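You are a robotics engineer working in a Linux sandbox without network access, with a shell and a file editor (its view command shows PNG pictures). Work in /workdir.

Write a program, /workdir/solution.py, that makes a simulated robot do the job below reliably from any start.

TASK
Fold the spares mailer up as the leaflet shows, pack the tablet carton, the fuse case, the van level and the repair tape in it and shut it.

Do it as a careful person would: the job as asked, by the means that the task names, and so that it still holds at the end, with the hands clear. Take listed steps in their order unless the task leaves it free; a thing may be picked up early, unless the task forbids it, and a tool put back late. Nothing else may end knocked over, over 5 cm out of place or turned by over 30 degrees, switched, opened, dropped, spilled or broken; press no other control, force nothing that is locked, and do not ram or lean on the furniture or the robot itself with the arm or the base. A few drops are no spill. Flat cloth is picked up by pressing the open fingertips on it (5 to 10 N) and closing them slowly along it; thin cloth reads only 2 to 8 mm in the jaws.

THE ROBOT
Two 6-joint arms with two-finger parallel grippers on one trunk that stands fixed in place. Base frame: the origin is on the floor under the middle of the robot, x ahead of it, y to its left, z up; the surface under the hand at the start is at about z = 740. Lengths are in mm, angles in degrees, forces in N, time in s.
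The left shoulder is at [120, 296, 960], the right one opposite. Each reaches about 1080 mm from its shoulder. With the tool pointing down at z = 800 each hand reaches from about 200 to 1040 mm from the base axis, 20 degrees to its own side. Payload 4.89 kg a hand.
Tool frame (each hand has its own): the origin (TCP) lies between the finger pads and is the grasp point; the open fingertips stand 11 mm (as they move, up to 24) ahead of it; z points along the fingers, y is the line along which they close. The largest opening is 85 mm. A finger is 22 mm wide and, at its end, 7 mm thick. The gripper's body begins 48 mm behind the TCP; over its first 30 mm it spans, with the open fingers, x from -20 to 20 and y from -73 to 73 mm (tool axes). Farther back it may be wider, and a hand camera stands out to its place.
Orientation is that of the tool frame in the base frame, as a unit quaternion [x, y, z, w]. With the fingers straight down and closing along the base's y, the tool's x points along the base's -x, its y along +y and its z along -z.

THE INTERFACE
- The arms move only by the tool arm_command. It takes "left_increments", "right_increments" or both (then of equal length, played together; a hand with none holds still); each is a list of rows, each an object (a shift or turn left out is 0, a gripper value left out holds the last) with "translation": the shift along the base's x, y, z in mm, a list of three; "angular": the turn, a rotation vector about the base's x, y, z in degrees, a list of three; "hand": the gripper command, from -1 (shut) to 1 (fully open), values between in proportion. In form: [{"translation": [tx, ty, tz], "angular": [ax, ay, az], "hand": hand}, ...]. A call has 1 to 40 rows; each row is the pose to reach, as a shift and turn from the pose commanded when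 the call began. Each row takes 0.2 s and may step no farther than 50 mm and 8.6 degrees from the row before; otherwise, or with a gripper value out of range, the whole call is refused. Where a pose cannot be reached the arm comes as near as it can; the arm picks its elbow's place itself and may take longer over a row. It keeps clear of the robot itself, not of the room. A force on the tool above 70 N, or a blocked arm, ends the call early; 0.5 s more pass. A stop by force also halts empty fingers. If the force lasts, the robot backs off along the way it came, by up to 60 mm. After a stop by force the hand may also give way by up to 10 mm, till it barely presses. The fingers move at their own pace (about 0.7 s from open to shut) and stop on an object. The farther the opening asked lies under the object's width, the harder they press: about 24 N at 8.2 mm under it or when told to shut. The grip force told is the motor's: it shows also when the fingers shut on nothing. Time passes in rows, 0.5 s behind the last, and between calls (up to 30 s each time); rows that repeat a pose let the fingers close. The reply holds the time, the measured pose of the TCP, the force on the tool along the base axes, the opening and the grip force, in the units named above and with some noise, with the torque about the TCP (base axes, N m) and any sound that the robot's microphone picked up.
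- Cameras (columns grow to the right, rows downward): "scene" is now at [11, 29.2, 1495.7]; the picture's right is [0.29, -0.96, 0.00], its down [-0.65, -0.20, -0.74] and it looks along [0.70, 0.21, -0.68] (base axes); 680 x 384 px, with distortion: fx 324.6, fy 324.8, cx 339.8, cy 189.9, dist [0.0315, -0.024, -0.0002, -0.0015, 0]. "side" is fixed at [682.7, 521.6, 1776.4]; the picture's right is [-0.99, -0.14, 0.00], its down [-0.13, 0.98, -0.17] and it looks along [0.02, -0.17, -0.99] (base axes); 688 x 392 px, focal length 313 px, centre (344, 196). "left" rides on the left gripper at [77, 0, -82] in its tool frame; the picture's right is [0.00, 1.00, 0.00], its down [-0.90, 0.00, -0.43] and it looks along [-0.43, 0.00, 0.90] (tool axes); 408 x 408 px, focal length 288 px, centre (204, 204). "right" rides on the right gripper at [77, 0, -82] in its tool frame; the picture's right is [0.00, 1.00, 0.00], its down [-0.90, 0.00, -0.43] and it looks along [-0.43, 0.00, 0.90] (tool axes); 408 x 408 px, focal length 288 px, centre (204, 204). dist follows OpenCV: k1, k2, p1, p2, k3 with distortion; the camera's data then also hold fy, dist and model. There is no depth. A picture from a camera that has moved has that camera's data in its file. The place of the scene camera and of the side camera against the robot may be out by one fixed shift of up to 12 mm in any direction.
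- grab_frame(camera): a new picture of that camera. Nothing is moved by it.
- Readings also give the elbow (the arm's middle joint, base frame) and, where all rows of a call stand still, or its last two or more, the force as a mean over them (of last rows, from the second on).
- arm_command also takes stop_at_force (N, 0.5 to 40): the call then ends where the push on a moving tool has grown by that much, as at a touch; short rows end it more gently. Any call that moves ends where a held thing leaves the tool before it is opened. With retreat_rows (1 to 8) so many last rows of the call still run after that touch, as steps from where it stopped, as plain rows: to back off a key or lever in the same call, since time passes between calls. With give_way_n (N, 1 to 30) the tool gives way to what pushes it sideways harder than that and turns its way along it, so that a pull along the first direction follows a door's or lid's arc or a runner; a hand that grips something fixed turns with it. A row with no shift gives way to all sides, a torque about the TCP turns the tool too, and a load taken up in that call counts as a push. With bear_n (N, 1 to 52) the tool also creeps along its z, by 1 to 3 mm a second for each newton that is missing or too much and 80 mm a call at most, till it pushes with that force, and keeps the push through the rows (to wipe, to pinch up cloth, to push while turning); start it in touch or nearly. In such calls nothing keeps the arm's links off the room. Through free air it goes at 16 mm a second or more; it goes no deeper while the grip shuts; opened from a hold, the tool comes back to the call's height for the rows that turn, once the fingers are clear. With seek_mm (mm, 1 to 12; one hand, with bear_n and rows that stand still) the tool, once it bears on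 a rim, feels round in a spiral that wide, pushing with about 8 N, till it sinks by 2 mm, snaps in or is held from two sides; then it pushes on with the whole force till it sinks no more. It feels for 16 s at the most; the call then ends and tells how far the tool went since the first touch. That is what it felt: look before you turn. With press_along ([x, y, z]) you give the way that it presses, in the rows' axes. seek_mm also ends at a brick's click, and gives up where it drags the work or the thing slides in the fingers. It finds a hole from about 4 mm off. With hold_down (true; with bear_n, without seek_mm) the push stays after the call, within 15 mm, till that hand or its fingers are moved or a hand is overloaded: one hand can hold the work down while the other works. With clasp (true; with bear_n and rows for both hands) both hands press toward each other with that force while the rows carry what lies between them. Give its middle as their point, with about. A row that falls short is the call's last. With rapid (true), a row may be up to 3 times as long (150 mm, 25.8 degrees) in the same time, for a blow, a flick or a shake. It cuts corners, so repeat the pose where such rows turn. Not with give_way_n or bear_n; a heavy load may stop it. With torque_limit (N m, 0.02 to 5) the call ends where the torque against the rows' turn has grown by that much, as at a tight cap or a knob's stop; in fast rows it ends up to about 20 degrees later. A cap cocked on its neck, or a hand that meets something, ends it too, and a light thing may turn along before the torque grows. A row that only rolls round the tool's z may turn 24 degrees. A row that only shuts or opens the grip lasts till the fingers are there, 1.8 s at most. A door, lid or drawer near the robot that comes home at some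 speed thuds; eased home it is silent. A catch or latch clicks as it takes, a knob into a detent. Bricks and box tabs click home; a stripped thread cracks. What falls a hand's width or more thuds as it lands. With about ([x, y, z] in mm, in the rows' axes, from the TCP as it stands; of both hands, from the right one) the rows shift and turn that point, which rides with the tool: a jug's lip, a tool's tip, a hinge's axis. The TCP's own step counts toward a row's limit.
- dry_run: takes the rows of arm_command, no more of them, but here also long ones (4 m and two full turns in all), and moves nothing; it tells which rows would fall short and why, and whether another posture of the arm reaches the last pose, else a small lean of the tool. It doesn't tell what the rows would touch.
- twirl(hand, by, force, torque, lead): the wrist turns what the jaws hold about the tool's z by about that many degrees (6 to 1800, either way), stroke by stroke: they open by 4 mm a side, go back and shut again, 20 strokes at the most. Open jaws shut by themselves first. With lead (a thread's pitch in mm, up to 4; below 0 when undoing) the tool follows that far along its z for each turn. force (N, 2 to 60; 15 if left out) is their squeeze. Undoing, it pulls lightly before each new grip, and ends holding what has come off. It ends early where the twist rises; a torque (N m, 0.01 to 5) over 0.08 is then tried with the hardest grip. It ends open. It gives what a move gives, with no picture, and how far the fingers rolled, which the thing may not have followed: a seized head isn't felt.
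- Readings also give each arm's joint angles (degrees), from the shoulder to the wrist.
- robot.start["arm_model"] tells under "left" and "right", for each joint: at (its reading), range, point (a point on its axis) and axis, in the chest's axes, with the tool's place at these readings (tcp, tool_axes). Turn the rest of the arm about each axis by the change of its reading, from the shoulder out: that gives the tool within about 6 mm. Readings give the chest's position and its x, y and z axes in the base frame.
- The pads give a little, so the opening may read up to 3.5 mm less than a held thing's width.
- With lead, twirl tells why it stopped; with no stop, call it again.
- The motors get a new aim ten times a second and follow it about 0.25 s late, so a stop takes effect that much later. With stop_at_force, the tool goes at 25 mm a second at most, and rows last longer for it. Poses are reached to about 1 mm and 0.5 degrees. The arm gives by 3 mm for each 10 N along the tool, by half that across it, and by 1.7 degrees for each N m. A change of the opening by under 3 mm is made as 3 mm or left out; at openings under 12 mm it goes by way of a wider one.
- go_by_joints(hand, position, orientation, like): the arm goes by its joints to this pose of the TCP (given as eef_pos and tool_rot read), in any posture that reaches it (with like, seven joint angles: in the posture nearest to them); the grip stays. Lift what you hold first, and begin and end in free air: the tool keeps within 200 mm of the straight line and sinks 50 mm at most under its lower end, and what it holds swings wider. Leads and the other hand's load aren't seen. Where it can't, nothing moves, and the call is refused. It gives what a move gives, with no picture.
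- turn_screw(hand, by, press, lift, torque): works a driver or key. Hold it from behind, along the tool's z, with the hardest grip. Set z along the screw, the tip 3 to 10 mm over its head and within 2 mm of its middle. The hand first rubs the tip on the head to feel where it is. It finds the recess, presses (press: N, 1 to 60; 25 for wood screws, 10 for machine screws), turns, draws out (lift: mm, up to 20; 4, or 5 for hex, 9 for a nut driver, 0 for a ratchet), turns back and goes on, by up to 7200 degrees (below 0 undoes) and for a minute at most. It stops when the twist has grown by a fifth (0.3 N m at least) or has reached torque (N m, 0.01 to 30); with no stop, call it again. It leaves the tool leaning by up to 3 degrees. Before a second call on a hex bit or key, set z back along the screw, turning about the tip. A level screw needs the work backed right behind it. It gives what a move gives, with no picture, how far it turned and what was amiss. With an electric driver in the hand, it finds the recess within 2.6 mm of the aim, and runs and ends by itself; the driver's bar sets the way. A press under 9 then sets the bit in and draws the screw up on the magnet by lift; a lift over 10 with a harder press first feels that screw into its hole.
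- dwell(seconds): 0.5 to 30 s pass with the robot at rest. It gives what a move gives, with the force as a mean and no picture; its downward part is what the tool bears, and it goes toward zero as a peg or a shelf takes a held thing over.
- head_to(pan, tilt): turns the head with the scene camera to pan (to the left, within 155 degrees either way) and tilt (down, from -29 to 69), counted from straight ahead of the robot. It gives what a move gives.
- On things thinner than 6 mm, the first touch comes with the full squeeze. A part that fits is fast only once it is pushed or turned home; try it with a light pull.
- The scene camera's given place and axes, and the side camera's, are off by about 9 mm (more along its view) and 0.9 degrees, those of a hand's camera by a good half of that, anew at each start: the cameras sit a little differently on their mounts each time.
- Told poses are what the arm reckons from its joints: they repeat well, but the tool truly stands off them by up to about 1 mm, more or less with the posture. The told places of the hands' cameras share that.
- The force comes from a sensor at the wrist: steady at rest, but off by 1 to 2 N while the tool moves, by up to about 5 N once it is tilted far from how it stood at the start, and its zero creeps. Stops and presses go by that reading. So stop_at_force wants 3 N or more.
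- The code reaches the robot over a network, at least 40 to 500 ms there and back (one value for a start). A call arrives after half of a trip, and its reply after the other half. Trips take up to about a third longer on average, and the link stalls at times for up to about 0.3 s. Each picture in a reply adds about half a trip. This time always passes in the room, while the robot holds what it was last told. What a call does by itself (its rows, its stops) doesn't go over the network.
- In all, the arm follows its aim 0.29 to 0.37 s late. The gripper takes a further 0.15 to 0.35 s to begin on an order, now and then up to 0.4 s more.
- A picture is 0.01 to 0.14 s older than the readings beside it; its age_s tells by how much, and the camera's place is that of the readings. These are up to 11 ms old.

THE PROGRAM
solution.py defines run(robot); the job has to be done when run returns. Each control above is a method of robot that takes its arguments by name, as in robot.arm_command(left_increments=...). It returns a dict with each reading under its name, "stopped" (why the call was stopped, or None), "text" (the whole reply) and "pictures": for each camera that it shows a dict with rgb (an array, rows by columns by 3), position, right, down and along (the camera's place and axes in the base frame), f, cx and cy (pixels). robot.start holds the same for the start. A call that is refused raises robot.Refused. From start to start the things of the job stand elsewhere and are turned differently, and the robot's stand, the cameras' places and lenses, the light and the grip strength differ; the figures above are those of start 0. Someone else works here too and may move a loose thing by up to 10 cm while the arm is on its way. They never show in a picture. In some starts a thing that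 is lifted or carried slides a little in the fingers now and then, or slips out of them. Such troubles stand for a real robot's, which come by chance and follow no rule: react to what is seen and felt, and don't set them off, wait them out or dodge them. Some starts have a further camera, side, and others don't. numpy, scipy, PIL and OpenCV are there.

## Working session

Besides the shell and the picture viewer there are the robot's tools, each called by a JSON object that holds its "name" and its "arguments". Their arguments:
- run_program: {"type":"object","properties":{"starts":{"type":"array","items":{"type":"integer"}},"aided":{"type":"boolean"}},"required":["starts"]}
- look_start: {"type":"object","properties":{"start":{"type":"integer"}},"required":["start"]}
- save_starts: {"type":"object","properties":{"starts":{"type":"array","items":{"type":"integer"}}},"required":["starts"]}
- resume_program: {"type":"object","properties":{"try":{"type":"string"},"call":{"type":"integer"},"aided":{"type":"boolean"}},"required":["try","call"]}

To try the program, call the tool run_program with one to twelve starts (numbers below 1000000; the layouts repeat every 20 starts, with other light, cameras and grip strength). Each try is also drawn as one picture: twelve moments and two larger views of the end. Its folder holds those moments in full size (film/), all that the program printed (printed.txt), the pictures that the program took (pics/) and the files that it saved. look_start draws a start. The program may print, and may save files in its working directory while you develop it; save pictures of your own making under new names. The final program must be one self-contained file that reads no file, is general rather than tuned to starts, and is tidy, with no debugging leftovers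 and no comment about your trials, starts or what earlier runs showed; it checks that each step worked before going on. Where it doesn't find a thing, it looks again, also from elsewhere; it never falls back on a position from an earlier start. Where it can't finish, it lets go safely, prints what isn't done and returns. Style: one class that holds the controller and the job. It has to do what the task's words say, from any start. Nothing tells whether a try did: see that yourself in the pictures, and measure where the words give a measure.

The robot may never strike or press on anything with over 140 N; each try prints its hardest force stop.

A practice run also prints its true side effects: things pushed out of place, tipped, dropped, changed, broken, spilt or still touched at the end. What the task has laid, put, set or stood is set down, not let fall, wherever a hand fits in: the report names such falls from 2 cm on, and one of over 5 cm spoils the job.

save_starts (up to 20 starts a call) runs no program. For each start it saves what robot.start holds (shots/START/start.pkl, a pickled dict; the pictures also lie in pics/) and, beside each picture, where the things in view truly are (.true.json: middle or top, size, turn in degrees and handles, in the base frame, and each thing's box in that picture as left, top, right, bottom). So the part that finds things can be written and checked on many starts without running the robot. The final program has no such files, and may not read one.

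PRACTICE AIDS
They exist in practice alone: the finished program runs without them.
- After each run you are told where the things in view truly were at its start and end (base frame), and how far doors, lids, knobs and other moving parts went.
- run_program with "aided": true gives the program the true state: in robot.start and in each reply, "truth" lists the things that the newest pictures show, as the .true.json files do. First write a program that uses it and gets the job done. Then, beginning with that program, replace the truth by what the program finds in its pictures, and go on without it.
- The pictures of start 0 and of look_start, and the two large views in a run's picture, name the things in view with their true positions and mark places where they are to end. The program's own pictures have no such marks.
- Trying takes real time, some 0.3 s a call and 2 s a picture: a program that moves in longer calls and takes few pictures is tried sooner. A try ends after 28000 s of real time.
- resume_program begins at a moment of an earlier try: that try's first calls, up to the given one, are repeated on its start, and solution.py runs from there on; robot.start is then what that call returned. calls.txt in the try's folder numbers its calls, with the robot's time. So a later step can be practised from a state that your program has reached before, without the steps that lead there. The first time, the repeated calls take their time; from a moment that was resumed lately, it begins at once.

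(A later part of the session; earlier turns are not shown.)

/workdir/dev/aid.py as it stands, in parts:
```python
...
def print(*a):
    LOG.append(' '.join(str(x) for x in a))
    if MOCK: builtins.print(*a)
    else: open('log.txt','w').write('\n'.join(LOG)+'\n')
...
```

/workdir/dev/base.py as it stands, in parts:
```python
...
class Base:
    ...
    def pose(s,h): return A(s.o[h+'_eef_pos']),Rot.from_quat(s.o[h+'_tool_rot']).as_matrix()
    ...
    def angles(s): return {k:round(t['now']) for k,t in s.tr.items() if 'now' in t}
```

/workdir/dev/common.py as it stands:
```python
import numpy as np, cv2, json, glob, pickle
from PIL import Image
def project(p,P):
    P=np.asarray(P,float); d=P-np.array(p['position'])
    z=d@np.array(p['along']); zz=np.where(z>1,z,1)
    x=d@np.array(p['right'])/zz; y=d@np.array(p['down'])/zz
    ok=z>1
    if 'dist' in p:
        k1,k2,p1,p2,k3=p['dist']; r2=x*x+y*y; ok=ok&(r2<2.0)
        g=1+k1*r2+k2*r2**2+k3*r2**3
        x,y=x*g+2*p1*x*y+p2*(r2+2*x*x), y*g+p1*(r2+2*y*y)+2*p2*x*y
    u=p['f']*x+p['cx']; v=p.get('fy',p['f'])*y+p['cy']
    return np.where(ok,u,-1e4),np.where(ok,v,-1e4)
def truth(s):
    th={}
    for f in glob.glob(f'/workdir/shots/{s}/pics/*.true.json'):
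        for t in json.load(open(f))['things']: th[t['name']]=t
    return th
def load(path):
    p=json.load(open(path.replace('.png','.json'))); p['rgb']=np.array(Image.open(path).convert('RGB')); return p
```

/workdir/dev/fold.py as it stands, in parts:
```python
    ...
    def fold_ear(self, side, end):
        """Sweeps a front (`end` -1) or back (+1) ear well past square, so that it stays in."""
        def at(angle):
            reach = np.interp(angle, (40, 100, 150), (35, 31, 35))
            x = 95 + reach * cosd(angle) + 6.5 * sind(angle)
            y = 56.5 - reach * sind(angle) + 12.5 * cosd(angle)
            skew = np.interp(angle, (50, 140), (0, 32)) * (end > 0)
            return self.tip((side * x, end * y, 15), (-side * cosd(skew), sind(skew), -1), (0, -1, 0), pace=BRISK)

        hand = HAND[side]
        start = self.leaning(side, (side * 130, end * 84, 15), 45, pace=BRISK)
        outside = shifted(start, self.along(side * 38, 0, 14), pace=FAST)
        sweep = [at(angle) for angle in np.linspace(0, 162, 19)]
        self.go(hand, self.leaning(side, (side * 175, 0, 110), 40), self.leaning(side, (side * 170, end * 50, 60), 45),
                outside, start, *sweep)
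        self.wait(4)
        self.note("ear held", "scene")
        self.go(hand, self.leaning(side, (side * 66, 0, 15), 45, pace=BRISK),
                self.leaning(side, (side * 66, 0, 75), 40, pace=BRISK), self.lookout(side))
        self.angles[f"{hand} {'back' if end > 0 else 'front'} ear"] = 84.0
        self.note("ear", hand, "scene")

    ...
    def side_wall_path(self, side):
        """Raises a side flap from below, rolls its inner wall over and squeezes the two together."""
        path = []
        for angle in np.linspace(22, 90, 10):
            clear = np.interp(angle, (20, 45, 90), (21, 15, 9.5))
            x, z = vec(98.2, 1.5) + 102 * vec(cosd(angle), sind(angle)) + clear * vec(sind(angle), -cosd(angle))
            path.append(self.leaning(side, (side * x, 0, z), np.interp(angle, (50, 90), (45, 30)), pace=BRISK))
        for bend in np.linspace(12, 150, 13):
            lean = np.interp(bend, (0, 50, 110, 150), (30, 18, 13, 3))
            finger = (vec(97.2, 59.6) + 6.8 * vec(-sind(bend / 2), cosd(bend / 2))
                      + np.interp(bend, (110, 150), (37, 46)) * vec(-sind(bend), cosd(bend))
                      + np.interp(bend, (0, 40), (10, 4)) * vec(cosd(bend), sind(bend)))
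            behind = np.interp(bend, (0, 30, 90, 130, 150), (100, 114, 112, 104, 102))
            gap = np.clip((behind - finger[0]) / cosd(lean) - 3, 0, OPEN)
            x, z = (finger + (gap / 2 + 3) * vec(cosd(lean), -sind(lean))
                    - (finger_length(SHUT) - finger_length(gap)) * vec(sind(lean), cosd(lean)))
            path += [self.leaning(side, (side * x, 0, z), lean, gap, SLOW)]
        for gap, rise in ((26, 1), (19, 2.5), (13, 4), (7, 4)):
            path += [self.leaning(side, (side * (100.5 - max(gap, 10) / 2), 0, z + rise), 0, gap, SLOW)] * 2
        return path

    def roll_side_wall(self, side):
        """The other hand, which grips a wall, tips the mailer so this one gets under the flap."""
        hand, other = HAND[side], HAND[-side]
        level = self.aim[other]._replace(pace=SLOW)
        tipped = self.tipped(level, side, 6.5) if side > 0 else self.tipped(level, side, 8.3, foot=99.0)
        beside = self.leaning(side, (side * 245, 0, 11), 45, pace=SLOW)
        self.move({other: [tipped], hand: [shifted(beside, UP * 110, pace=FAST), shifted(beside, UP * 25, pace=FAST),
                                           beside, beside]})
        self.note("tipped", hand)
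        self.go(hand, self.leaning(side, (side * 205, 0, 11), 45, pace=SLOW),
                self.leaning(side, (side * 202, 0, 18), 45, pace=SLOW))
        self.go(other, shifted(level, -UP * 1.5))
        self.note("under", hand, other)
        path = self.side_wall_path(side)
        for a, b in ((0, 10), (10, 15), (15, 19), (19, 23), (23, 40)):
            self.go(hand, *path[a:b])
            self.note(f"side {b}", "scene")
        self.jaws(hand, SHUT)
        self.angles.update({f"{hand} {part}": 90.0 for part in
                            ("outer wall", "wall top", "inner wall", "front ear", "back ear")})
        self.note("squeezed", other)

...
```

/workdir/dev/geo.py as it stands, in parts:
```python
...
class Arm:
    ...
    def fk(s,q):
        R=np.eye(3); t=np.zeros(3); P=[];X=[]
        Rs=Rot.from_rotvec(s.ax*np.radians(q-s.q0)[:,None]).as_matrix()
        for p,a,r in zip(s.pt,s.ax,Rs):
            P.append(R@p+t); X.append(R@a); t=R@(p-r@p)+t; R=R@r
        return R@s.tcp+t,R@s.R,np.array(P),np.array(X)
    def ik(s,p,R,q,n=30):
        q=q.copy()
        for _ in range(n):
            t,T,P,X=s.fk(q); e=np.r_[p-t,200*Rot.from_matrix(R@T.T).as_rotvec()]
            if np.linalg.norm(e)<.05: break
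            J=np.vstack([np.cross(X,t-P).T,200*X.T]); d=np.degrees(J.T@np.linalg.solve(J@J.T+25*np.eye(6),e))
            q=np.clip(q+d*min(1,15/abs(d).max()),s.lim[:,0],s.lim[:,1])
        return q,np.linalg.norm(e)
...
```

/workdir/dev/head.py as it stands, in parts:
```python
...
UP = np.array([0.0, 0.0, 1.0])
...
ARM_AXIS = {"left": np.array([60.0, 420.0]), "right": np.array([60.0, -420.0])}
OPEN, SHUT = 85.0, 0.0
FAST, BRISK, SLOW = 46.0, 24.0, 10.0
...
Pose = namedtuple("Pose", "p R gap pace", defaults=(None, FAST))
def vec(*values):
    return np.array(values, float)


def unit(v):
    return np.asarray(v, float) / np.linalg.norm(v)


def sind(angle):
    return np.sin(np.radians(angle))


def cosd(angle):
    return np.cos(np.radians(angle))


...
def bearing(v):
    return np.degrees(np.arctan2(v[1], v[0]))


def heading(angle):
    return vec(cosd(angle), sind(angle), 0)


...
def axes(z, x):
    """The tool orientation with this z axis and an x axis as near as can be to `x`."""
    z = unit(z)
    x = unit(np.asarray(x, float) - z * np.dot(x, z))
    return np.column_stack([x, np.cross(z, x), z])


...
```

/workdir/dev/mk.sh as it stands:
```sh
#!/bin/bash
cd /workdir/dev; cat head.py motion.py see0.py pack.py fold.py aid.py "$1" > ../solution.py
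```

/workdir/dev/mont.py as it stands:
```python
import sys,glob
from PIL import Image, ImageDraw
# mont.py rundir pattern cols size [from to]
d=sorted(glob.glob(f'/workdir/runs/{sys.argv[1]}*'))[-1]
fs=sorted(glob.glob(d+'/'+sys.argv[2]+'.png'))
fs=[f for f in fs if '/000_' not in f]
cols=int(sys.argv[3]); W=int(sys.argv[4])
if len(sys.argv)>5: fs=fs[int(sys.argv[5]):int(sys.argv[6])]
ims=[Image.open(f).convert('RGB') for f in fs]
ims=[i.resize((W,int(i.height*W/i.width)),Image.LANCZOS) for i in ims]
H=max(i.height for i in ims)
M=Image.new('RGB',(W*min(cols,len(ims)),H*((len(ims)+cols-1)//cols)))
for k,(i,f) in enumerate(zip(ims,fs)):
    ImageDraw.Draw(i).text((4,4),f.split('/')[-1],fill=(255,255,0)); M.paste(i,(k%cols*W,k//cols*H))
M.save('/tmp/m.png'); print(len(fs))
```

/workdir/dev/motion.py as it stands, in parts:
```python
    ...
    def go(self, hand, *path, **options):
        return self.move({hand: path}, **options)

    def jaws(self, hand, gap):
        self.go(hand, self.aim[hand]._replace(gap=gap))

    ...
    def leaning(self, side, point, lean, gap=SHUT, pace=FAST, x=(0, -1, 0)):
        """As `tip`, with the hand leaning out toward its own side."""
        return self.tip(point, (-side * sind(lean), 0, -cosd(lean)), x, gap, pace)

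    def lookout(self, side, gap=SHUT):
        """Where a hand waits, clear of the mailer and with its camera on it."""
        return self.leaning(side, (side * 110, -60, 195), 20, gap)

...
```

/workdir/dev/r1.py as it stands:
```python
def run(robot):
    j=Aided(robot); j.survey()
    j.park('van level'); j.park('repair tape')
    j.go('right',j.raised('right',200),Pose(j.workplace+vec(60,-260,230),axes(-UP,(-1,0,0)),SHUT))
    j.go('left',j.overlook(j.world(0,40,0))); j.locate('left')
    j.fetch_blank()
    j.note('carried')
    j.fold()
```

```bash
cd /workdir; cat runs/016_start4/log.txt; echo; tail -28 runs/016_start17/log.txt
```

```text
table [206.6 270.9 740. ] 0.5 822.0 work [460.  70. 740.]
7 t16 picked van level: off [0. 0. 1.] 0 tilt 0  | L [1. 0. 0.] 85.3 R [ 0. -0.  0.] 43.9
14 t32 picked repair tape: off [0. 0. 1.] 0 tilt 0  | L [0. 0. 0.] 85.3 R [-0. -0.  1.] 47.9
20 t47 locate: off [0. 0. 1.] 0 tilt 0  | L [-0.  0.  0.] 85.3 R [ 0. -0.  0.] 0.0
   STOP 22 stopped in row 4 (left hand): the force on the tool changed by as much as was asked; the commanded pose now lies on the row's line
25 t62 locate: off [-8.  2.  2.] -2 tilt 0  | L [-0.  0.  0.] 85.3 R [ 0. -1. -0.] 0.0
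28 t74 front folded: off [ 1. 14.  1.] -1 tilt 0 front=74 | L [-8. -2. 26.] 7.2 R [ 0. -0.  0.] 0.0
29 t80 carried: off [1. 2. 1.] 0 tilt 0 front=88 | L [3. 1. 6.] 3.2 R [ 1. -0. -0.] 0.0
32 t100 front creased: off [ 1. -7.  1.] 0 tilt 0 front=142 lfe=-13 rfe=-13 | L [ 9.  2. 20.] 2.9 R [ 0. -0. -0.] 0.0
35 t108 locate: off [ 1. -6.  2.] 0 tilt 0 front=95 lfe=-1 rfe=-1 | L [-10.   3.  32.] 4.0 R [ 1. -1. -0.] 0.0
38 t121 ear held: off [0. 4. 2.] 0 tilt 0 rfe=169 front=92 lfe=-1 | L [-7.  3. 31.] 3.2 R [ 0. -1. -0.] 0.0
41 t124 ear: off [0. 4. 2.] 0 tilt 0 front=92 lfe=-1 rfe=99 | L [-6.  3. 30.] 3.2 R [ 0. -0. -0.] 0.0
44 t132 locate: off [0. 4. 2.] 0 tilt 0 lfe=-1 rfe=99 front=85 | L [ 1. -0.  1.] 36.0 R [ 0. -0. -1.] 0.0
49 t153 ear held: off [-0. -1.  2.] 0 tilt 0 lfe=160 front=90 rfe=99 | L [ 2. -1. -0.] 0.0 R [-1. -2.  1.] 2.9
52 t156 ear: off [-0. -1.  2.] 0 tilt 0 front=90 rfe=99 lfe=94 | L [ 0. -1.  0.] 0.0 R [-0. -1. -0.] 2.9
55 t163 tipped: off [ 7. -1. 54.] 0 tilt 16 front=84 rfe=99 row=3 lfe=94 rwt=1 | L [ 1. -1.  1.] 43.6 R [-1. -0. -1.] 2.9
59 t168 back pinched: off [ 8. -1. 54.] 0 tilt 16 front=85 rfe=99 row=3 lfe=94 | L [ 2. -1.  1.] 3.2 R [-0.  0. -1.] 2.9
62 t175 back up: off [ 8. -0. 57.] 0 tilt 15 front=88 rfe=99 lfe=94 back=90 | L [-1. -4.  2.] 3.2 R [ 0.  2. -1.] 2.9
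65 t179 back set: off [0. 0. 2.] 0 tilt 0 front=90 rfe=99 lfe=94 back=89 | L [-2. -3. 14.] 3.2 R [ 1.  1. -1.] 2.9
68 t186 locate: off [0. 0. 2.] 0 tilt 0 lfe=94 back=89 front=85 | L [-2. -3. 13.] 3.2 R [-0. -0. -1.] 36.0
71 t198 ear held: off [0. 1. 2.] 0 tilt 0 rbe=158 rfe=99 back=89 rwt=1 lfe=94 | L [-1. -2. 14.] 3.2 R [-2. -2. -1.] 0.0
74 t202 ear: off [0. 1. 1.] 0 tilt 0 lfe=94 back=90 front=79 | L [-0. -1. 14.] 3.2 R [-0. -0. -0.] 0.0
76 t206 tipped: off [-2.  0. 19.] 0 tilt 7 low=2 lwt=2 lfe=94 back=86 rwt=1 liw=1 | L [ 1. -1.  1.] 3.2 R [-1. -0.  0.] 0.0
80 t211 under: off [-1.  0.  2.] 0 tilt 0 riw=6 rwt=7 low=1 lwt=1 lfe=94 row=14 back=90 liw=1 | L [-3.  0. 18.] 3.2 R [-1. -1. -1.] 0.0
82 t215 side 10: off [0. 0. 2.] 0 tilt 0 riw=5 rwt=6 lwt=1 lfe=94 row=83 back=89 | L [-2. -1. 17.] 3.2 R [-0. -2. -1.] 0.0
84 t218 side 15: off [0. 0. 1.] 0 tilt 0 riw=14 rwt=39 row=90 rfe=95 rbe=93 lwt=1 | L [-2. -1. 18.] 3.2 R [-0. -1.  2.] 47.9
86 t221 side 19: off [0. 0. 1.] 0 tilt 0 rwt=74 riw=24 row=89 rbe=92 rfe=96 lwt=1 | L [ 1. -1. 17.] 3.2 R [ 1. -0.  2.] 52.6
88 t223 side 23: off [0. 0. 1.] 0 tilt 0 riw=83 rwt=66 row=89 rbe=92 rfe=91 lwt=1 | L [ 1. -2. 16.] 3.2 R [0. 1. 2.] 35.3
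90 t227 side 40: off [1. 1. 2.] 0 tilt 0 riw=117 rwt=62 row=90 rbe=90 rfe=90 lwt=1 | L [ 0. -2. 16.] 3.2 R [ 1.  1. -3.] 9.4
92 t234 squeezed: off [1. 1. 2.] 0 tilt 0 riw=117 rwt=62 row=90 rbe=90 rfe=90 lwt=1 | L [ 1. -2. 16.] 3.2 R [ 1.  1. -3.] 9.4
95 t242 locate: off [1. 1. 3.] 0 tilt 0 riw=117 rwt=62 row=90 rbe=90 rfe=90 back=87 front=82 | L [ 0. -0.  0.] 29.9 R [ 0. -0. -1.] 9.4
98 t254 ear held: off [0. 0. 3.] 0 tilt 0 riw=118 rwt=62 row=90 lbe=156 rfe=90 rbe=90 lfe=94 back=83 lwt=1 | L [-0.  0.  1.] 0.0 R [ 1. -1. -1.] 9.4
101 t257 ear: off [-0. -1.  3.] 0 tilt 0 riw=118 rwt=62 row=90 rfe=90 rbe=90 front=82 back=83 | L [ 0. -0.  0.] 0.0 R [ 0. -0. -1.] 9.4
103 t262 tipped: off [ 1. -1. 18.] 0 tilt 8 riw=118 rwt=62 row=90 rfe=90 rbe=90 liw=1 lwt=1 front=82 back=83 | L [ 1. -1.  0.] 0.0 R [ 0. -1. -1.] 9.4
107 t266 under: off [-1. -1.  4.] 0 tilt 1 riw=118 rwt=62 row=90 liw=6 rfe=90 rbe=90 lwt=6 low=13 front=82 | L [ 0. -0. -0.] 0.0 R [ 0. -1. -0.] 9.4
109 t270 side 10: off [-1. -1.  4.] 0 tilt 1 riw=118 rwt=62 row=90 liw=6 rfe=90 rbe=90 lwt=6 low=83 lbe=91 | L [ 0.  0. -0.] 0.0 R [ 0. -2. -0.] 9.4
111 t273 side 15: off [0. 0. 2.] 0 tilt 0 riw=118 rwt=61 row=90 liw=13 lwt=39 rfe=90 rbe=90 low=92 lbe=105 | L [1. 1. 3.] 47.9 R [-0. -2. -1.] 9.4
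113 t276 side 19: off [0. 0. 2.] 0 tilt 0 lwt=80 riw=118 rwt=61 row=90 liw=17 rfe=90 rbe=90 low=91 lbe=100 lfe=100 | L [-0. -1.  4.] 52.9 R [ 0. -0. -1.] 9.4
115 t279 side 23: off [0. 0. 2.] 0 tilt 0 liw=74 riw=118 rwt=61 row=90 low=90 lwt=75 lbe=93 rfe=90 rbe=90 lfe=93 | L [ 0. -1.  2.] 34.9 R [ 0.  0. -1.] 9.4
117 t283 side 40: off [-1. -1.  3.] 0 tilt 0 liw=111 riw=118 low=90 rwt=61 row=90 lwt=69 lbe=90 rfe=90 lfe=90 rbe=90 | L [ 0. -1. -1.] 9.4 R [ 0.  1. -0.] 9.4
119 t289 squeezed: off [-1. -1.  3.] 0 tilt 0 liw=111 riw=118 low=90 rwt=61 row=90 lwt=69 lbe=90 rfe=90 lfe=90 rbe=90 | L [ 0. -1. -1.] 9.4 R [ 0.  1. -0.] 9.4
124 t298 locate: off [-3. -1.  1.] -1 tilt 0 liw=64 riw=69 lwt=38 rwt=38 lfe=89 rfe=87 low=51 row=51 lbe=82 rbe=87 | L [1. 0. 1.] 36.4 R [ 0. -1. -1.] 36.4
125 t298 locate: off [0. 0. 1.] 0 tilt 0 liw=64 riw=69 lwt=38 rwt=38 lfe=89 rfe=87 low=51 row=51 rbe=87 lbe=82 | L [1. 0. 1.] 36.4 R [ 0. -1. -1.] 36.4

64 t178 back pinched: off [ 7. -1. 53.] 0 tilt 16 front=84 rfe=98 back=2 row=4 lfe=95 | L [-3. -0.  1.] 3.2 R [1. 0. 0.] 2.9
67 t184 back up: off [ 8. -1. 57.] 0 tilt 15 front=89 rfe=98 lfe=95 back=90 | L [-0.  0.  1.] 3.2 R [-0. -0. -0.] 2.9
70 t189 back set: off [-0. -1.  2.] 0 tilt 0 front=90 rfe=98 lfe=95 back=90 | L [-4. -2. 10.] 3.2 R [ 1.  0. -0.] 2.9
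73 t196 locate: off [-0. -1.  1.] 0 tilt 0 lfe=95 back=90 front=85 rw=1 | L [-3. -1.  9.] 3.2 R [1. 0. 0.] 35.9
76 t209 ear held: off [-1.  0.  1.] 0 tilt 0 rbe=161 rfe=98 back=90 rwt=1 lfe=95 | L [-2.  0.  8.] 3.2 R [ 0. -1.  0.] 0.0
79 t213 ear: off [0. 0. 1.] 0 tilt 0 lfe=95 back=90 front=82 rw=1 | L [-3. -0.  7.] 3.2 R [0. 0. 0.] 0.0
81 t219 tipped: off [-2. -1. 19.] 0 tilt 7 low=2 riw=1 lwt=2 lfe=95 back=85 rwt=1 liw=1 | L [-2.  0. -0.] 3.2 R [1. 0. 2.] 0.0
85 t223 under: off [-1. -1.  2.] -1 tilt 0 riw=7 rwt=8 lwt=1 lfe=95 row=14 back=89 liw=1 | L [-4.  2. 14.] 3.2 R [ 2. -0.  0.] 0.0
87 t227 side 10: off [-1. -1.  2.] 0 tilt 0 riw=5 rw=1 rwt=6 lwt=1 lfe=95 row=83 back=89 | L [-4. -0. 14.] 3.2 R [ 2. -1.  1.] 0.0
89 t230 side 15: off [-0. -1.  1.] 0 tilt 0 riw=13 rwt=39 rw=1 row=90 rbe=94 rfe=97 lwt=1 | L [-4.  1. 15.] 3.2 R [ 1. -0.  3.] 48.1
91 t233 side 19: off [0. 0. 1.] 0 tilt 0 rwt=82 riw=14 row=90 rbe=94 rfe=96 rw=1 lwt=1 | L [-3.  1. 14.] 3.2 R [2. 1. 3.] 52.8
93 t236 side 23: off [0. 0. 1.] 0 tilt 0 riw=66 rwt=82 row=89 rbe=94 rfe=92 lwt=1 lfe=95 | L [-3.  0. 14.] 3.2 R [0. 1. 2.] 35.1
   STOP 94 stopped in row 8 (right hand): the held thing left the tool; the commanded pose is now the measured one
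96 t241 side 40: off [0. 0. 2.] 0 tilt 0 rwt=70 riw=110 row=90 rbe=90 rfe=90 rw=1 lwt=1 | L [-2. -0.  0.] 3.2 R [0. 1. 0.] 9.1
98 t248 squeezed: off [0. 0. 2.] 0 tilt 0 rwt=70 riw=110 row=90 rbe=90 rfe=90 rw=1 lwt=1 | L [-2.  0.  0.] 3.2 R [0. 1. 0.] 9.1
101 t256 locate: off [-0. -1.  2.] 0 tilt 0 rwt=70 riw=110 row=90 rbe=90 rfe=90 rw=1 back=82 front=83 | L [ 0.  1. -0.] 30.0 R [ 1.  0. -0.] 9.1
104 t268 ear held: off [0. 1. 1.] 0 tilt 0 rwt=70 riw=111 row=90 lbe=153 rbe=90 rfe=90 lfe=95 back=82 lwt=1 | L [-1.  0. -1.] 0.0 R [ 1. -1.  0.] 9.1
107 t272 ear: off [0. 0. 2.] 0 tilt 0 rwt=69 riw=111 row=90 rbe=90 rfe=90 rw=1 back=82 front=82 | L [ 0.  0. -0.] 0.0 R [1. 0. 0.] 9.1
109 t276 tipped: off [ 2. -0. 16.] 0 tilt 8 rwt=69 riw=111 row=90 rbe=90 rfe=90 liw=1 rw=1 lwt=1 back=82 front=82 | L [-1.  0. -0.] 0.0 R [ 0.  0. -0.] 9.1
113 t281 under: off [0. 1. 3.] 0 tilt 1 rwt=69 riw=111 row=90 liw=6 rbe=90 rfe=90 lwt=7 low=13 rw=1 back=82 | L [-2.  1. -2.] 0.0 R [ 0. -0.  3.] 9.1
115 t285 side 10: off [0. 1. 3.] 0 tilt 1 rwt=69 riw=111 row=90 liw=6 rbe=90 rfe=90 lwt=6 low=82 rw=1 | L [-1.  2. -1.] 0.0 R [1. 0. 3.] 9.1
117 t288 side 15: off [0. 1. 1.] 0 tilt 0 rwt=69 riw=111 row=90 liw=13 rbe=90 lwt=37 rfe=90 low=91 lfe=100 | L [-1.  1.  3.] 48.5 R [-1. -1.  5.] 9.1
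119 t291 side 19: off [0. 1. 2.] 0 tilt 0 rwt=68 lwt=81 riw=112 row=90 liw=13 rbe=90 rfe=90 low=90 lfe=96 lbe=96 | L [-0.  0.  3.] 52.8 R [ 0. -0.  4.] 9.1
121 t294 side 23: off [0. 1. 2.] 0 tilt 0 rwt=68 liw=67 riw=112 lwt=80 row=90 low=90 lfe=92 rbe=90 rfe=90 lbe=92 | L [-0. -1.  2.] 35.5 R [-1.  0.  4.] 9.1
123 t297 side 40: off [-1.  1.  2.] 0 tilt 0 rwt=68 lwt=69 liw=111 riw=112 low=90 row=90 lfe=90 rbe=90 rfe=90 lbe=90 | L [ 0. -3. -1.] 9.1 R [0. 1. 3.] 9.1
125 t304 squeezed: off [-1.  1.  2.] 0 tilt 0 rwt=68 lwt=69 liw=111 riw=112 low=90 row=90 lfe=90 rbe=90 rfe=90 lbe=90 | L [-0. -3. -0.] 9.1 R [0. 2. 3.] 9.1
130 t313 locate: off [ 2. -0.  1.] -2 tilt 0 riw=63 liw=63 rwt=44 lwt=40 rfe=88 lfe=89 row=50 low=51 rbe=87 lbe=83 | L [-1.  0. -0.] 35.5 R [-0.  0.  0.] 35.9
131 t313 locate: off [0. 0. 1.] 0 tilt 0 riw=63 liw=63 rwt=44 lwt=40 rfe=88 lfe=89 row=50 low=51 rbe=87 lbe=83 | L [-1.  0. -0.] 35.5 R [-0.  0.  0.] 35.9
```

```bash
cd /workdir/dev; python3 - <<'E'
s=open('fold.py').read()
s=s.replace('''        self.go(hand, self.leaning(side, (side * 66, 0, 15), 45, pace=BRISK),
                self.leaning(side, (side * 66, 0, 75), 40, pace=BRISK), self.lookout(side))
''','''        self.go(hand, *sweep[-3:6:-2], self.leaning(side, (side * 165, end * 20, 60), 45), self.lookout(side))
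''')
s=s.replace('''        for gap, rise in ((26, 1), (19, 2.5), (13, 4), (7, 4)):
            path += [self.leaning(side, (side * (100.5 - max(gap, 10) / 2), 0, z + rise), 0, gap, SLOW)] * 2
''','''        for gap, rise in ((26, 1), (19, 2.5), (13, 4), (0, 4), (0, 4), (0, 2), (0, 0), (0, -2)):
            path += [self.leaning(side, (side * (100.5 - max(gap, 10) / 2), 0, z + rise), 0, gap, SLOW)] * 2
''')
s=s.replace('''        for a, b in ((0, 10), (10, 15), (15, 19), (19, 23), (23, 40)):''','''        for a, b in ((0, 23), (23, 33), (33, 35), (35, 37), (37, 39)):''')
s=s.replace('''        self.jaws(hand, SHUT)
        self.angles.update''','''        self.angles.update''')
open('fold.py','w').write(s)
E
./mk.sh r1.py; python3 mock.py 1 4 0 2>&1 | cut -c1-200
```

```text
== start 4
table [206.6 270.9 740. ] 0.5 824.0 work [460.  70. 740.]
   leaflet foot 678 389
      call 2 12 ['pick:319', 'park:338'] {'right trunk': (65.0, 7)} {}
      call 5 20 ['park:342'] {'right trunk': (78.7, 11)} {}
      call 17 2 ['touch_down:207', 'slide_out:413'] {'left table': (0.1, 1)} {}
   STOP 21 stopped in row 2: touch
      call 18 26 ['slide_out:415', 'fetch_blank:445'] {'left table': (0.1, 25)} {}
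      call 27 28 ['fold_ear:477', 'fold:576'] {'hands': (22.1, 27)} {}
calls 67 t 232
== start 0
table [237.9  44.6 740. ] 46.0 852.0 work [520.   0. 740.]
   leaflet foot 391 513
      call 17 2 ['touch_down:207', 'slide_out:413'] {'left table': (-0.0, 1)} {}
   STOP 21 stopped in row 2: touch
      call 18 23 ['slide_out:415', 'fetch_blank:445'] {'left table': (-0.0, 22)} {}
      call 20 21 ['pinch_overhang:436', 'fetch_blank:446'] {'left wristlow': (28.2, 20)} {}
      call 21 1 ['pinch_overhang:437', 'fetch_blank:446'] {'left wristlow': (28.2, 0)} {}
      call 27 28 ['fold_ear:477', 'fold:576'] {'hands': (22.1, 27)} {}
calls 67 t 230
```

{"name": "run_program", "arguments": {"starts": [4,0], "aided": true}}

```text
start 4: the program ran to its end; ended at 291 s after 123 calls; force stops 0; side effects: none; picture: runs/017_start4/film.png
truly, at the start (base frame, mm): spares mailer middle [779.0, 151.0, 741.0], turned -173.0 degrees; tablet carton middle [1025.0, -16.0, 749.0], turned 1.0 degrees; spares mailer inside top [779.0, 147.0, 743.0], turned -173.0 degrees; fuse case middle [1059.0, 198.0, 749.0], turned 129.0 degrees; van level middle [467.0, 126.0, 748.0], turned -37.0 degrees; repair tape middle [583.0, -121.0, 749.0], turned -21.0 degrees; spares mailer right front ear middle [649.0, 220.0, 741.0], turned to -0.0 degrees (shut 90.0, open 0.0); leaflet middle [740.0, -310.0, 873.0], turned -178.0 degrees; spares mailer right lid wing middle [692.0, -31.0, 741.0], turned to 0.0 degrees (shut 90.0, open 0.0); spares mailer front wall middle [768.0, 236.0, 741.0], turned to 0.0 degrees (shut 90.0, open 0.0); spares mailer right outer wall middle [652.0, 136.0, 741.0], turned to -0.0 degrees (shut 90.0, open 0.0); spares mailer right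 wall top middle [620.0, 132.0, 741.0], turned to 0.0 degrees (shut 90.0, open 0.0); spares mailer right back ear middle [670.0, 53.0, 741.0], turned to 0.0 degrees (shut 90.0, open 0.0); spares mailer right inner wall middle [588.0, 128.0, 741.0], turned to 0.0 degrees (shut 90.0, open 0.0); spares mailer tuck flap middle [810.0, -96.0, 741.0], turned to -0.0 degrees (shut 90.0, open 0.0); spares mailer lid middle [800.0, -17.0, 741.0], turned to -0.0 degrees (shut 90.0, open 0.0)
truly, at the end (base frame, mm): spares mailer middle [461.0, 69.0, 741.0], turned -90.0 degrees; tablet carton middle [1025.0, -16.0, 749.0], turned 1.0 degrees; spares mailer inside top [465.0, 69.0, 743.0], turned -90.0 degrees; fuse case middle [1059.0, 198.0, 749.0], turned 129.0 degrees; van level middle [299.0, -181.0, 748.0], turned -135.0 degrees; repair tape middle [640.0, -166.0, 749.0], turned -21.0 degrees; spares mailer left lid wing middle [532.0, 177.0, 854.0], turned to 0.1 degrees (shut 90.0, open 0.0); spares mailer left wall top middle [461.0, 164.0, 801.0], turned to 71.0 degrees (shut 90.0, open 0.0); spares mailer right lid wing middle [531.0, -39.0, 854.0], turned to 0.8 degrees (shut 90.0, open 0.0); spares mailer right wall top middle [461.0, -26.0, 800.0], turned to 74.9 degrees (shut 90.0, open 0.0); spares mailer tuck flap middle [542.0, 69.0, 933.0], turned to 0.0 degrees (shut 90.0, open 0.0); spares mailer left front ear middle [427.0, 164.0, 771.0], turned to 89.5 degrees (shut 90.0, open 0.0); spares mailer right front ear middle [427.0, -26.0, 771.0], turned to 89.5 degrees (shut 90.0, open 0.0); spares mailer left inner wall middle [461.0, 160.0, 773.0], turned to 107.9 degrees (shut 90.0, open 0.0); spares mailer left outer wall middle [461.0, 167.0, 771.0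], turned to 89.8 degrees (shut 90.0, open 0.0); spares mailer right inner wall middle [461.0, -23.0, 773.0], turned to 104.2 degrees (shut 90.0, open 0.0)
truly, parts that move: spares mailer right front ear turns from 90 (shut) to 0 (open) degrees: -0 at the start, -13 to 167.7 on the way, 89.5 at the end; spares mailer right lid wing turns from 90 (shut) to 0 (open) degrees: 0 at the start, 0 to 0.9 on the way, 0.8 at the end; spares mailer front wall turns from 90 (shut) to 0 (open) degrees: 0 at the start, 0 to 142.6 on the way, 85.3 at the end; spares mailer right outer wall turns from 90 (shut) to 0 (open) degrees: -0 at the start, -0 to 90.3 on the way, 89.7 at the end; spares mailer right wall top turns from 90 (shut) to 0 (open) degrees: 0 at the start, 0 to 97.6 on the way, 74.9 at the end; spares mailer right back ear turns from 90 (shut) to 0 (open) degrees: 0 at the start, 0 to 158.4 on the way, 89.6 at the end; spares mailer right inner wall turns from 90 (shut) to 0 (open) degrees: 0 at the start, 0 to 108.9 on the way, 104.2 at the end; spares mailer tuck flap turns from 90 (shut) to 0 (open) degrees: -0 at the start, -0 to -0 on the way, 0 at the end

start 0: the program ran to its end; ended at 252 s after 123 calls; force stops 0; side effects: none; picture: runs/017_start0/film.png
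truly, at the start (base frame, mm): spares mailer middle [752.0, 404.0, 741.0], turned -103.0 degrees; tablet carton middle [1110.0, 373.0, 749.0], turned -134.0 degrees; spares mailer inside top [755.0, 403.0, 743.0], turned -103.0 degrees; fuse case middle [925.0, 605.0, 749.0], turned 14.0 degrees; van level middle [775.0, 108.0, 748.0], turned 84.0 degrees; repair tape middle [590.0, 99.0, 749.0], turned 19.0 degrees; spares mailer left front ear middle [697.0, 540.0, 741.0], turned to -0.0 degrees (shut 90.0, open 0.0); spares mailer front wall middle [669.0, 423.0, 741.0], turned to 0.0 degrees (shut 90.0, open 0.0); spares mailer left outer wall middle [781.0, 528.0, 741.0], turned to -0.0 degrees (shut 90.0, open 0.0); spares mailer left wall top middle [788.0, 559.0, 741.0], turned to 0.0 degrees (shut 90.0, open 0.0); spares mailer left inner wall middle [796.0, 590.0, 741.0], turned to 0.0 degrees (shut 90.0, open 0.0); spares mailer right front ear middle [642.0, 307.0, 741.0], turned to -0.0 degrees (shut 90.0, open 0.0); spares mailer left back ear middle [861.0, 501.0, 741.0], turned to 0.0 degrees (shut 90.0, open 0.0); spares mailer right outer wall middle [722.0, 280.0, 741.0], turned to -0.0 degrees (shut 90.0, open 0.0); spares mailer back wall middle [835.0, 384.0, 741.0], turned to -0.0 degrees (shut 90.0, open 0.0); spares mailer right wall top middle [715.0, 248.0, 741.0], turned to 0.0 degrees (shut 90.0, open 0.0)
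truly, at the end (base frame, mm): spares mailer middle [517.0, 14.0, 741.0], turned -90.0 degrees; tablet carton middle [1110.0, 373.0, 749.0], turned -134.0 degrees; spares mailer inside top [521.0, 14.0, 743.0], turned -90.0 degrees; fuse case middle [925.0, 605.0, 749.0], turned 14.0 degrees; van level middle [679.0, -240.0, 748.0], turned 16.0 degrees; repair tape middle [800.0, -219.0, 749.0], turned -10.0 degrees; spares mailer left lid wing middle [581.0, 122.0, 855.0], turned to 0.1 degrees (shut 90.0, open 0.0); spares mailer right lid wing middle [581.0, -94.0, 855.0], turned to 1.0 degrees (shut 90.0, open 0.0); spares mailer left wall top middle [517.0, 109.0, 801.0], turned to 72.9 degrees (shut 90.0, open 0.0); spares mailer right wall top middle [516.0, -81.0, 800.0], turned to 79.6 degrees (shut 90.0, open 0.0); spares mailer tuck flap middle [587.0, 14.0, 934.0], turned to 0.0 degrees (shut 90.0, open 0.0); spares mailer left front ear middle [484.0, 109.0, 770.0], turned to 89.5 degrees (shut 90.0, open 0.0); spares mailer right front ear middle [483.0, -81.0, 770.0], turned to 89.5 degrees (shut 90.0, open 0.0); spares mailer left inner wall middle [517.0, 105.0, 773.0], turned to 106.1 degrees (shut 90.0, open 0.0); spares mailer left outer wall middle [517.0, 112.0, 771.0], turned to 89.7 degrees (shut 90.0, open 0.0); spares mailer right inner wall middle [516.0, -77.0, 772.0], turned to 99.6 degrees (shut 90.0, open 0.0)
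truly, parts that move: spares mailer left front ear turns from 90 (shut) to 0 (open) degrees: -0 at the start, -10.5 to 161.6 on the way, 89.5 at the end; spares mailer front wall turns from 90 (shut) to 0 (open) degrees: 0 at the start, 0 to 141.4 on the way, 87.2 at the end; spares mailer left outer wall turns from 90 (shut) to 0 (open) degrees: -0 at the start, -0 to 90 on the way, 89.7 at the end; spares mailer left wall top turns from 90 (shut) to 0 (open) degrees: 0 at the start, 0 to 98 on the way, 72.9 at the end; spares mailer left inner wall turns from 90 (shut) to 0 (open) degrees: 0 at the start, 0 to 109.3 on the way, 106.1 at the end; spares mailer right front ear turns from 90 (shut) to 0 (open) degrees: -0 at the start, -10.5 to 168.1 on the way, 89.5 at the end; spares mailer left back ear turns from 90 (shut) to 0 (open) degrees: 0 at the start, 0 to 153.7 on the way, 89.5 at the end; spares mailer right outer wall turns from 90 (shut) to 0 (open) degrees: -0 at the start, -0 to 90 on the way, 89.6 at the end
```

```bash
cd /workdir; tail -24 runs/017_start4/log.txt; echo; tail -26 runs/017_start0/log.txt | cut -c1-150; cd dev; python3 mont.py 017_start0 'pics/*' 3 520 -3 1000
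```

```text
68 t184 locate: off [ 1. -0.  2.] 0 tilt 0 lfe=94 back=89 front=85 | L [-1. -4. 18.] 3.2 R [-0. -1. -1.] 36.0
71 t197 ear held: off [-1.  1.  2.] 0 tilt 0 rbe=157 rfe=98 back=90 rwt=1 lfe=94 | L [-1. -2. 18.] 3.2 R [-2. -2. -2.] 0.0
74 t201 ear: off [-1.  1.  2.] 0 tilt 0 lfe=94 back=90 front=85 | L [-0. -2. 17.] 3.2 R [-0. -1. -0.] 0.0
76 t207 tipped: off [-3.  0. 18.] 0 tilt 7 low=2 riw=1 lwt=2 lfe=94 back=86 rwt=1 liw=1 | L [ 1. -1.  1.] 3.2 R [-1. -1. -0.] 0.0
80 t211 under: off [-1.  0.  2.] 0 tilt 0 riw=7 rwt=8 low=1 lwt=1 lfe=94 row=14 back=90 liw=1 | L [-1. -0. 22.] 3.2 R [-1. -2. -1.] 0.0
82 t218 side 23: off [-1.  0.  1.] 0 tilt 0 rwt=98 riw=50 row=90 rbe=92 rfe=92 lwt=1 lfe=94 | L [-1. -0. 23.] 3.2 R [0. 0. 2.] 35.6
84 t221 side 33: off [0. 0. 1.] 0 tilt 0 rwt=71 riw=109 row=90 rbe=90 rfe=90 lwt=1 | L [-0. -3. 21.] 3.2 R [0. 5. 0.] 9.4
86 t223 side 35: off [0. 0. 1.] 0 tilt 0 rwt=71 riw=109 row=90 rbe=90 rfe=90 lwt=1 | L [-1. -2. 22.] 3.2 R [0. 3. 4.] 9.4
88 t225 side 37: off [0. 1. 1.] 0 tilt 0 rwt=71 riw=109 row=90 rfe=90 rbe=90 lwt=1 | L [-0. -2. 20.] 3.2 R [-1.  2.  9.] 9.4
90 t227 side 39: off [0. 1. 1.] 0 tilt 0 rwt=72 riw=109 row=90 rfe=90 rbe=90 lwt=1 | L [ 1. -3. 19.] 3.2 R [-4.  1. 14.] 9.4
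91 t227 squeezed: off [0. 1. 1.] 0 tilt 0 rwt=72 riw=108 row=90 rfe=90 rbe=90 lwt=1 | L [ 1. -3. 19.] 3.2 R [-4.  1. 14.] 9.4
94 t236 locate: off [0. 1. 2.] 0 tilt 0 rwt=72 riw=108 row=90 rfe=90 rbe=90 front=85 back=83 | L [ 0. -1.  1.] 29.9 R [-1.  1. 13.] 9.4
97 t248 ear held: off [0. 0. 2.] 0 tilt 0 rwt=72 riw=108 row=90 lbe=156 rfe=90 rbe=90 lfe=94 back=83 lwt=1 | L [-1. -1.  1.] 0.0 R [-0.  0. 13.] 9.4
100 t253 ear: off [0. 0. 2.] 0 tilt 0 rwt=72 riw=108 row=90 rfe=90 rbe=90 front=85 back=83 | L [ 1. -1.  0.] 0.0 R [ 0.  1. 11.] 9.4
102 t257 tipped: off [ 1. -0. 16.] 0 tilt 8 rwt=73 riw=108 row=90 rfe=90 rbe=90 liw=1 lwt=1 front=85 back=83 | L [ 2. -1.  1.] 0.0 R [-1. -0. 14.] 9.4
106 t261 under: off [0. 0. 3.] 0 tilt 1 rwt=73 riw=107 row=90 liw=6 rfe=90 rbe=90 lwt=7 low=12 front=85 | L [ 1. -0.  0.] 0.0 R [-1. -3. 16.] 9.4
108 t268 side 23: off [0. 1. 1.] 0 tilt 0 liw=64 rwt=74 riw=106 low=89 row=90 lwt=85 lfe=91 lbe=89 rfe=90 rbe=90 | L [ 1. -1.  2.] 35.3 R [-0. -1. 16.] 9.4
110 t272 side 33: off [0. 0. 2.] 0 tilt 0 liw=110 rwt=74 low=90 riw=106 lwt=70 row=90 lfe=90 lbe=90 rfe=90 rbe=90 | L [ 1. -3. -1.] 9.4 R [-0. -1. 16.] 9.4
112 t274 side 35: off [0. 1. 1.] 0 tilt 0 liw=110 rwt=74 low=90 riw=106 lwt=71 row=90 lfe=90 lbe=90 rfe=90 rbe=90 | L [-1. -3.  2.] 9.4 R [-0. -0. 15.] 9.4
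114 t276 side 37: off [0. 1. 1.] 0 tilt 0 liw=110 rwt=74 low=90 riw=106 lwt=71 row=90 lfe=90 lbe=90 rfe=90 rbe=90 | L [ 0. -2.  8.] 9.4 R [ 0.  1. 13.] 9.4
116 t278 side 39: off [0. 1. 1.] 0 tilt 0 liw=109 rwt=75 low=90 riw=106 lwt=71 row=90 lfe=90 lbe=90 rfe=90 rbe=90 | L [-2. -2. 12.] 9.4 R [ 1.  0. 16.] 9.4
117 t278 squeezed: off [0. 1. 1.] 0 tilt 0 liw=109 rwt=75 low=90 riw=106 lwt=71 row=90 lfe=90 lbe=90 rfe=90 rbe=90 | L [-2. -2. 12.] 9.4 R [ 1.  0. 16.] 9.4
122 t290 locate: off [-1.  1.  1.] 0 tilt 0 lwt=71 rwt=75 lfe=90 rfe=90 liw=108 low=90 riw=104 | L [ 0. -1.  0.] 36.4 R [ 0. -0. -1.] 36.4
123 t290 locate: off [0. 0. 1.] 0 tilt 0 lwt=71 rwt=75 lfe=90 rfe=90 liw=108 low=90 riw=104 | L [ 0. -1.  0.] 36.4 R [ 0. -0. -1.] 36.4

65 t159 back set: off [-0. -1.  2.] 0 tilt 0 front=90 rfe=98 lfe=94 back=89 | L [ 1. -4. 12.] 3.2 R [2. 2. 0.] 2.9
68 t165 locate: off [-0. -1.  2.] 0 tilt 0 lfe=94 back=89 front=85 | L [ 1. -3. 11.] 3.2 R [ 0. -0. -0.] 36.0
71 t177 ear held: off [-1.  1.  2.] 0 tilt 0 rbe=157 rfe=98 back=89 rwt=1 lfe=94 | L [ 3. -2. 11.] 3.2 R [-1. -1.  0.] 0.0
74 t180 ear: off [-1.  1.  2.] 0 tilt 0 lfe=94 back=90 front=84 | L [ 4. -3.  9.] 3.2 R [-0.  0. -1.] 0.0
76 t183 tipped: off [-2.  0. 20.] 0 tilt 7 low=2 lwt=2 lfe=94 back=85 rwt=1 liw=2 | L [ 4. -2.  3.] 3.2 R [-1. -0.  0.] 0.0
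80 t186 under: off [-1. -1.  2.] 0 tilt 0 riw=7 rwt=8 lwt=1 lfe=94 row=14 back=89 liw=1 | L [ 1.  1. 16.] 3.2 R [-0. -0. -1.] 0.0
82 t192 side 23: off [-1. -1.  1.] 0 tilt 0 riw=52 rwt=95 row=89 rbe=91 rfe=90 lwt=1 lfe=94 | L [ 1. -0. 16.] 3.2 R [-0.  1.  3.] 35.7
84 t196 side 33: off [0. 0. 2.] 0 tilt 0 rwt=71 riw=109 row=90 rbe=90 rfe=90 lwt=1 | L [ 2. -4. 16.] 3.2 R [ 1.  2. -0.] 9.3
86 t197 side 35: off [0. 0. 1.] 0 tilt 0 rwt=71 riw=109 row=90 rbe=90 rfe=90 lwt=1 | L [ 3. -4. 15.] 3.2 R [-1.  0.  5.] 9.3
88 t199 side 37: off [0. 0. 1.] 0 tilt 0 rwt=71 riw=109 row=90 rbe=90 rfe=90 lwt=1 | L [ 2. -4. 15.] 3.2 R [-2.  0. 10.] 9.3
90 t200 side 39: off [0. 0. 1.] 0 tilt 0 rwt=72 riw=108 row=90 rbe=90 rfe=90 lwt=1 | L [ 2. -3. 15.] 3.2 R [-3. -1. 14.] 9.3
91 t200 squeezed: off [0. 0. 1.] 0 tilt 0 rwt=72 riw=108 row=90 rbe=90 rfe=90 lwt=1 | L [ 2. -3. 15.] 3.2 R [-3. -1. 14.] 9.3
94 t207 locate: off [0. 0. 1.] 0 tilt 0 rwt=74 riw=106 row=90 rfe=90 rbe=90 front=85 back=83 | L [ 1. -1.  0.] 29.9 R [-3. -1. 14.] 9.3
97 t219 ear held: off [0. 0. 1.] 0 tilt 0 rwt=76 riw=104 row=90 lbe=153 rfe=90 rbe=90 lfe=94 back=83 lwt=1 | L [ 1. -2.  2.] 0.0 R [-2. -0. 13.] 9.6
100 t222 ear: off [0. 0. 1.] 0 tilt 0 rwt=76 riw=104 row=90 rfe=90 rbe=90 front=85 back=83 | L [ 1. -0.  0.] 0.0 R [-2. -0. 14.] 9.3
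102 t225 tipped: off [ 1. -0. 15.] 0 tilt 8 rwt=77 riw=104 row=90 rfe=90 rbe=90 liw=1 lwt=1 front=85 back=83 | L [ 2. -2.  2.] 0.0 R [-0. -1. 12.] 9.6
106 t229 under: off [0. 0. 3.] 0 tilt 1 rwt=78 riw=102 row=90 liw=6 rfe=90 rbe=90 lwt=7 low=12 front=85 | L [ 2. -1.  0.] 0.0 R [-3. -3. 17.] 9.6
   TEXT 107 heard: click, click
108 t235 side 23: off [-1.  1.  1.] 0 tilt 0 rwt=80 liw=50 riw=101 row=90 lwt=98 low=90 lfe=92 rfe=90 rbe=90 lbe=90 | L [ 1. -1.  3.] 35.7 R [-1.  0. 
110 t238 side 33: off [-2.  1.  2.] 0 tilt 0 rwt=80 lwt=71 liw=109 riw=101 low=90 row=90 lfe=90 rfe=90 rbe=90 lbe=90 | L [ 2. -0. -0.] 9.3 R [-2.  3. 
112 t239 side 35: off [-2.  1.  1.] 0 tilt 0 rwt=80 lwt=71 liw=109 riw=101 low=90 row=90 lfe=90 rfe=90 rbe=90 lbe=90 | L [1. 0. 4.] 9.3 R [-2.  3. 14.
114 t241 side 37: off [-2.  1.  1.] 0 tilt 0 rwt=80 lwt=71 liw=109 riw=101 row=90 low=90 lfe=90 rfe=90 rbe=90 lbe=90 | L [-1.  1. 10.] 9.3 R [-1.  3. 
116 t242 side 39: off [-2.  1.  1.] 0 tilt 0 rwt=80 lwt=71 liw=109 riw=101 low=90 row=90 lfe=90 rfe=90 rbe=90 lbe=90 | L [-1.  1. 14.] 9.3 R [-0.  3. 
117 t242 squeezed: off [-2.  1.  1.] 0 tilt 0 rwt=80 lwt=71 liw=109 riw=101 low=90 row=90 lfe=90 rfe=90 rbe=90 lbe=90 | L [-1.  1. 14.] 9.3 R [-0.  3.
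122 t251 locate: off [-2.  1.  1.] 0 tilt 0 lwt=73 rwt=80 lfe=90 rfe=90 liw=106 low=90 riw=100 | L [ 1. -1.  1.] 36.5 R [-0.  0.  0.] 36.8
123 t251 locate: off [0. 0. 1.] 0 tilt 0 lwt=73 rwt=80 lfe=90 rfe=90 liw=106 low=90 riw=100 | L [ 1. -1.  1.] 36.5 R [-0.  0.  0.] 36.8
3
```

View /tmp/m.png

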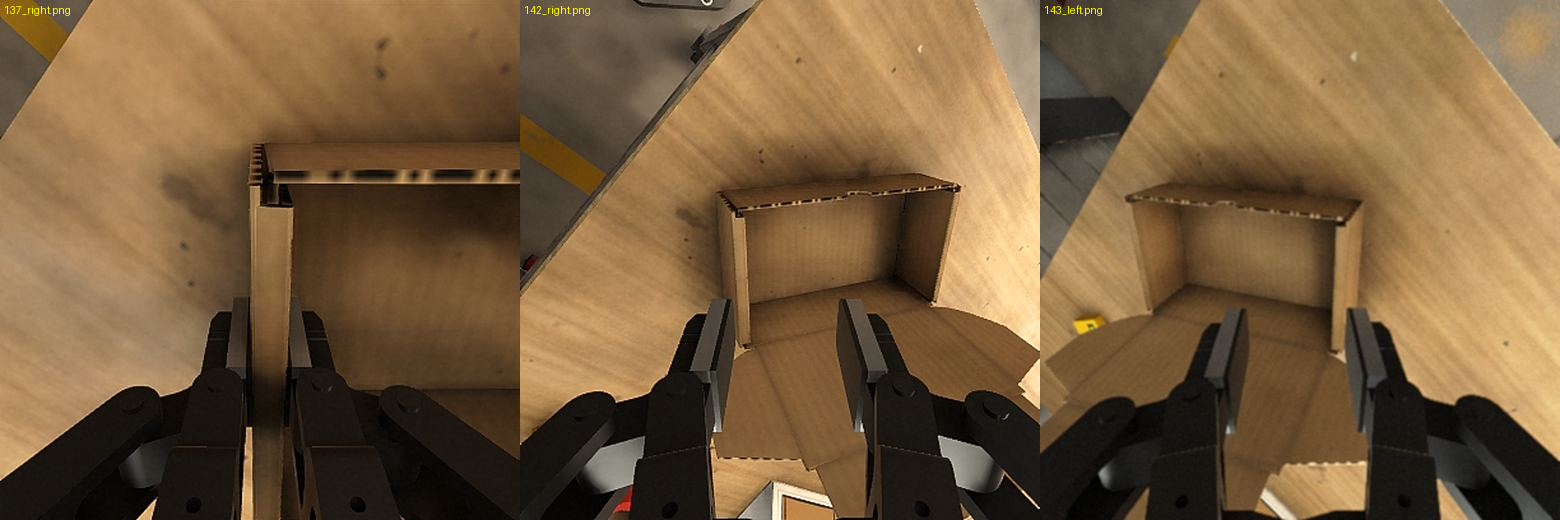

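```bash
cd /workdir/dev; cat > k3.py <<'E'
from geo import *
from common import truth
import sys
exec(open('head.py').read().split('class MailerJob')[0])
for h in('left','right'):
    a=Arm(h); t,T,P,X=a.fk(a.q0); print(h,P.round(0).tolist(),t)
def spare(hand,pose):
    wrist=pose.p-242*pose.R[:,2]-vec(*ARM_AXIS[hand],960)
    side=1 if hand=='right' else -1
    out=heading(bearing(wrist)-side*np.degrees(np.arcsin(min(1,127/np.hypot(*wrist[:2])))))
    across=np.cross(UP,out)
    joint=wrist-100*unit(np.cross(pose.R[:,2],across))
    return 817-np.hypot(joint@out,joint[2])
rng=np.random.default_rng(0)
for h in('left','right'):
  a=Arm(h)
  for k in range(8):
    az=rng.uniform(120,240); tl=rng.uniform(0,45); R=axes(-heading(az)*sind(tl)-UP*cosd(tl),heading(az)); q=a.q0.copy()
    y=rng.uniform(-300,300)+ARM_AXIS[h][1]*.5
    for x in range(600,1200,2):
        q,e=a.ik(vec(x,y,765),R,q,60)
        if e>.7: break
    print(h,round(az),round(tl),x,round(spare(h,Pose(vec(x,y,765),R)),1),q.round(0))
E
python3 k3.py
```

```text
left [[60.0, 420.0, 960.0], [120.0, 296.0, 960.0], [109.0, 436.0, 1382.0], [438.0, 594.0, 1239.0], [493.0, 480.0, 1239.0], [584.0, 523.0, 1139.0]] [583.7 523.5 997. ]
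right [[60.0, -420.0, 960.0], [-7.0, -300.0, 960.0], [197.0, -336.0, 1354.0], [535.0, -146.0, 1295.0], [473.0, -36.0, 1295.0], [560.0, 13.0, 1195.0]] [ 560.5   13.6 1052.9]
left 196 12 888 -1.6 [24. 88.  2. 97. 98. 40.]
left 122 37 1048 -1.6 [-18.  91.   2. 101.  55. -73.]
left 193 33 1074 -1.3 [  5.  93.   2. 125. 100.  15.]
left 232 37 836 -1.8 [ 34.  91.   2.  93. 127.  85.]
left 223 2 988 -2.0 [-4. 87.  2. 88. 91. 39.]
left 141 39 1086 -3.0 [ -3.  96.   2. 123.  65. -35.]
left 156 19 930 -1.2 [ 22.  89.   2. 109.  89.  -2.]
left 135 30 1066 -1.4 [ -6.  91.   2. 112.  67. -47.]
right 194 17 912 -2.3 [ 24.  90.   2. 106.  93.   9.]
right 238 31 1028 -2.9 [  4.  91.   2. 111.  66. -50.]
right 203 18 1050 -1.2 [-11.  89.   2. 105.  81. -32.]
right 207 24 1066 -1.3 [ -5.  90.   2. 112.  78. -29.]
right 178 40 986 -2.5 [ 23.  96.   2. 131. 106.  19.]
right 163 26 1068 -0.9 [ -0.  91.   2. 117.  97.  15.]
right 191 15 1036 -1.0 [ -0.  88.   2. 105.  87. -11.]
right 227 10 980 -1.5 [  8.  88.   2.  96.  84. -39.]
```

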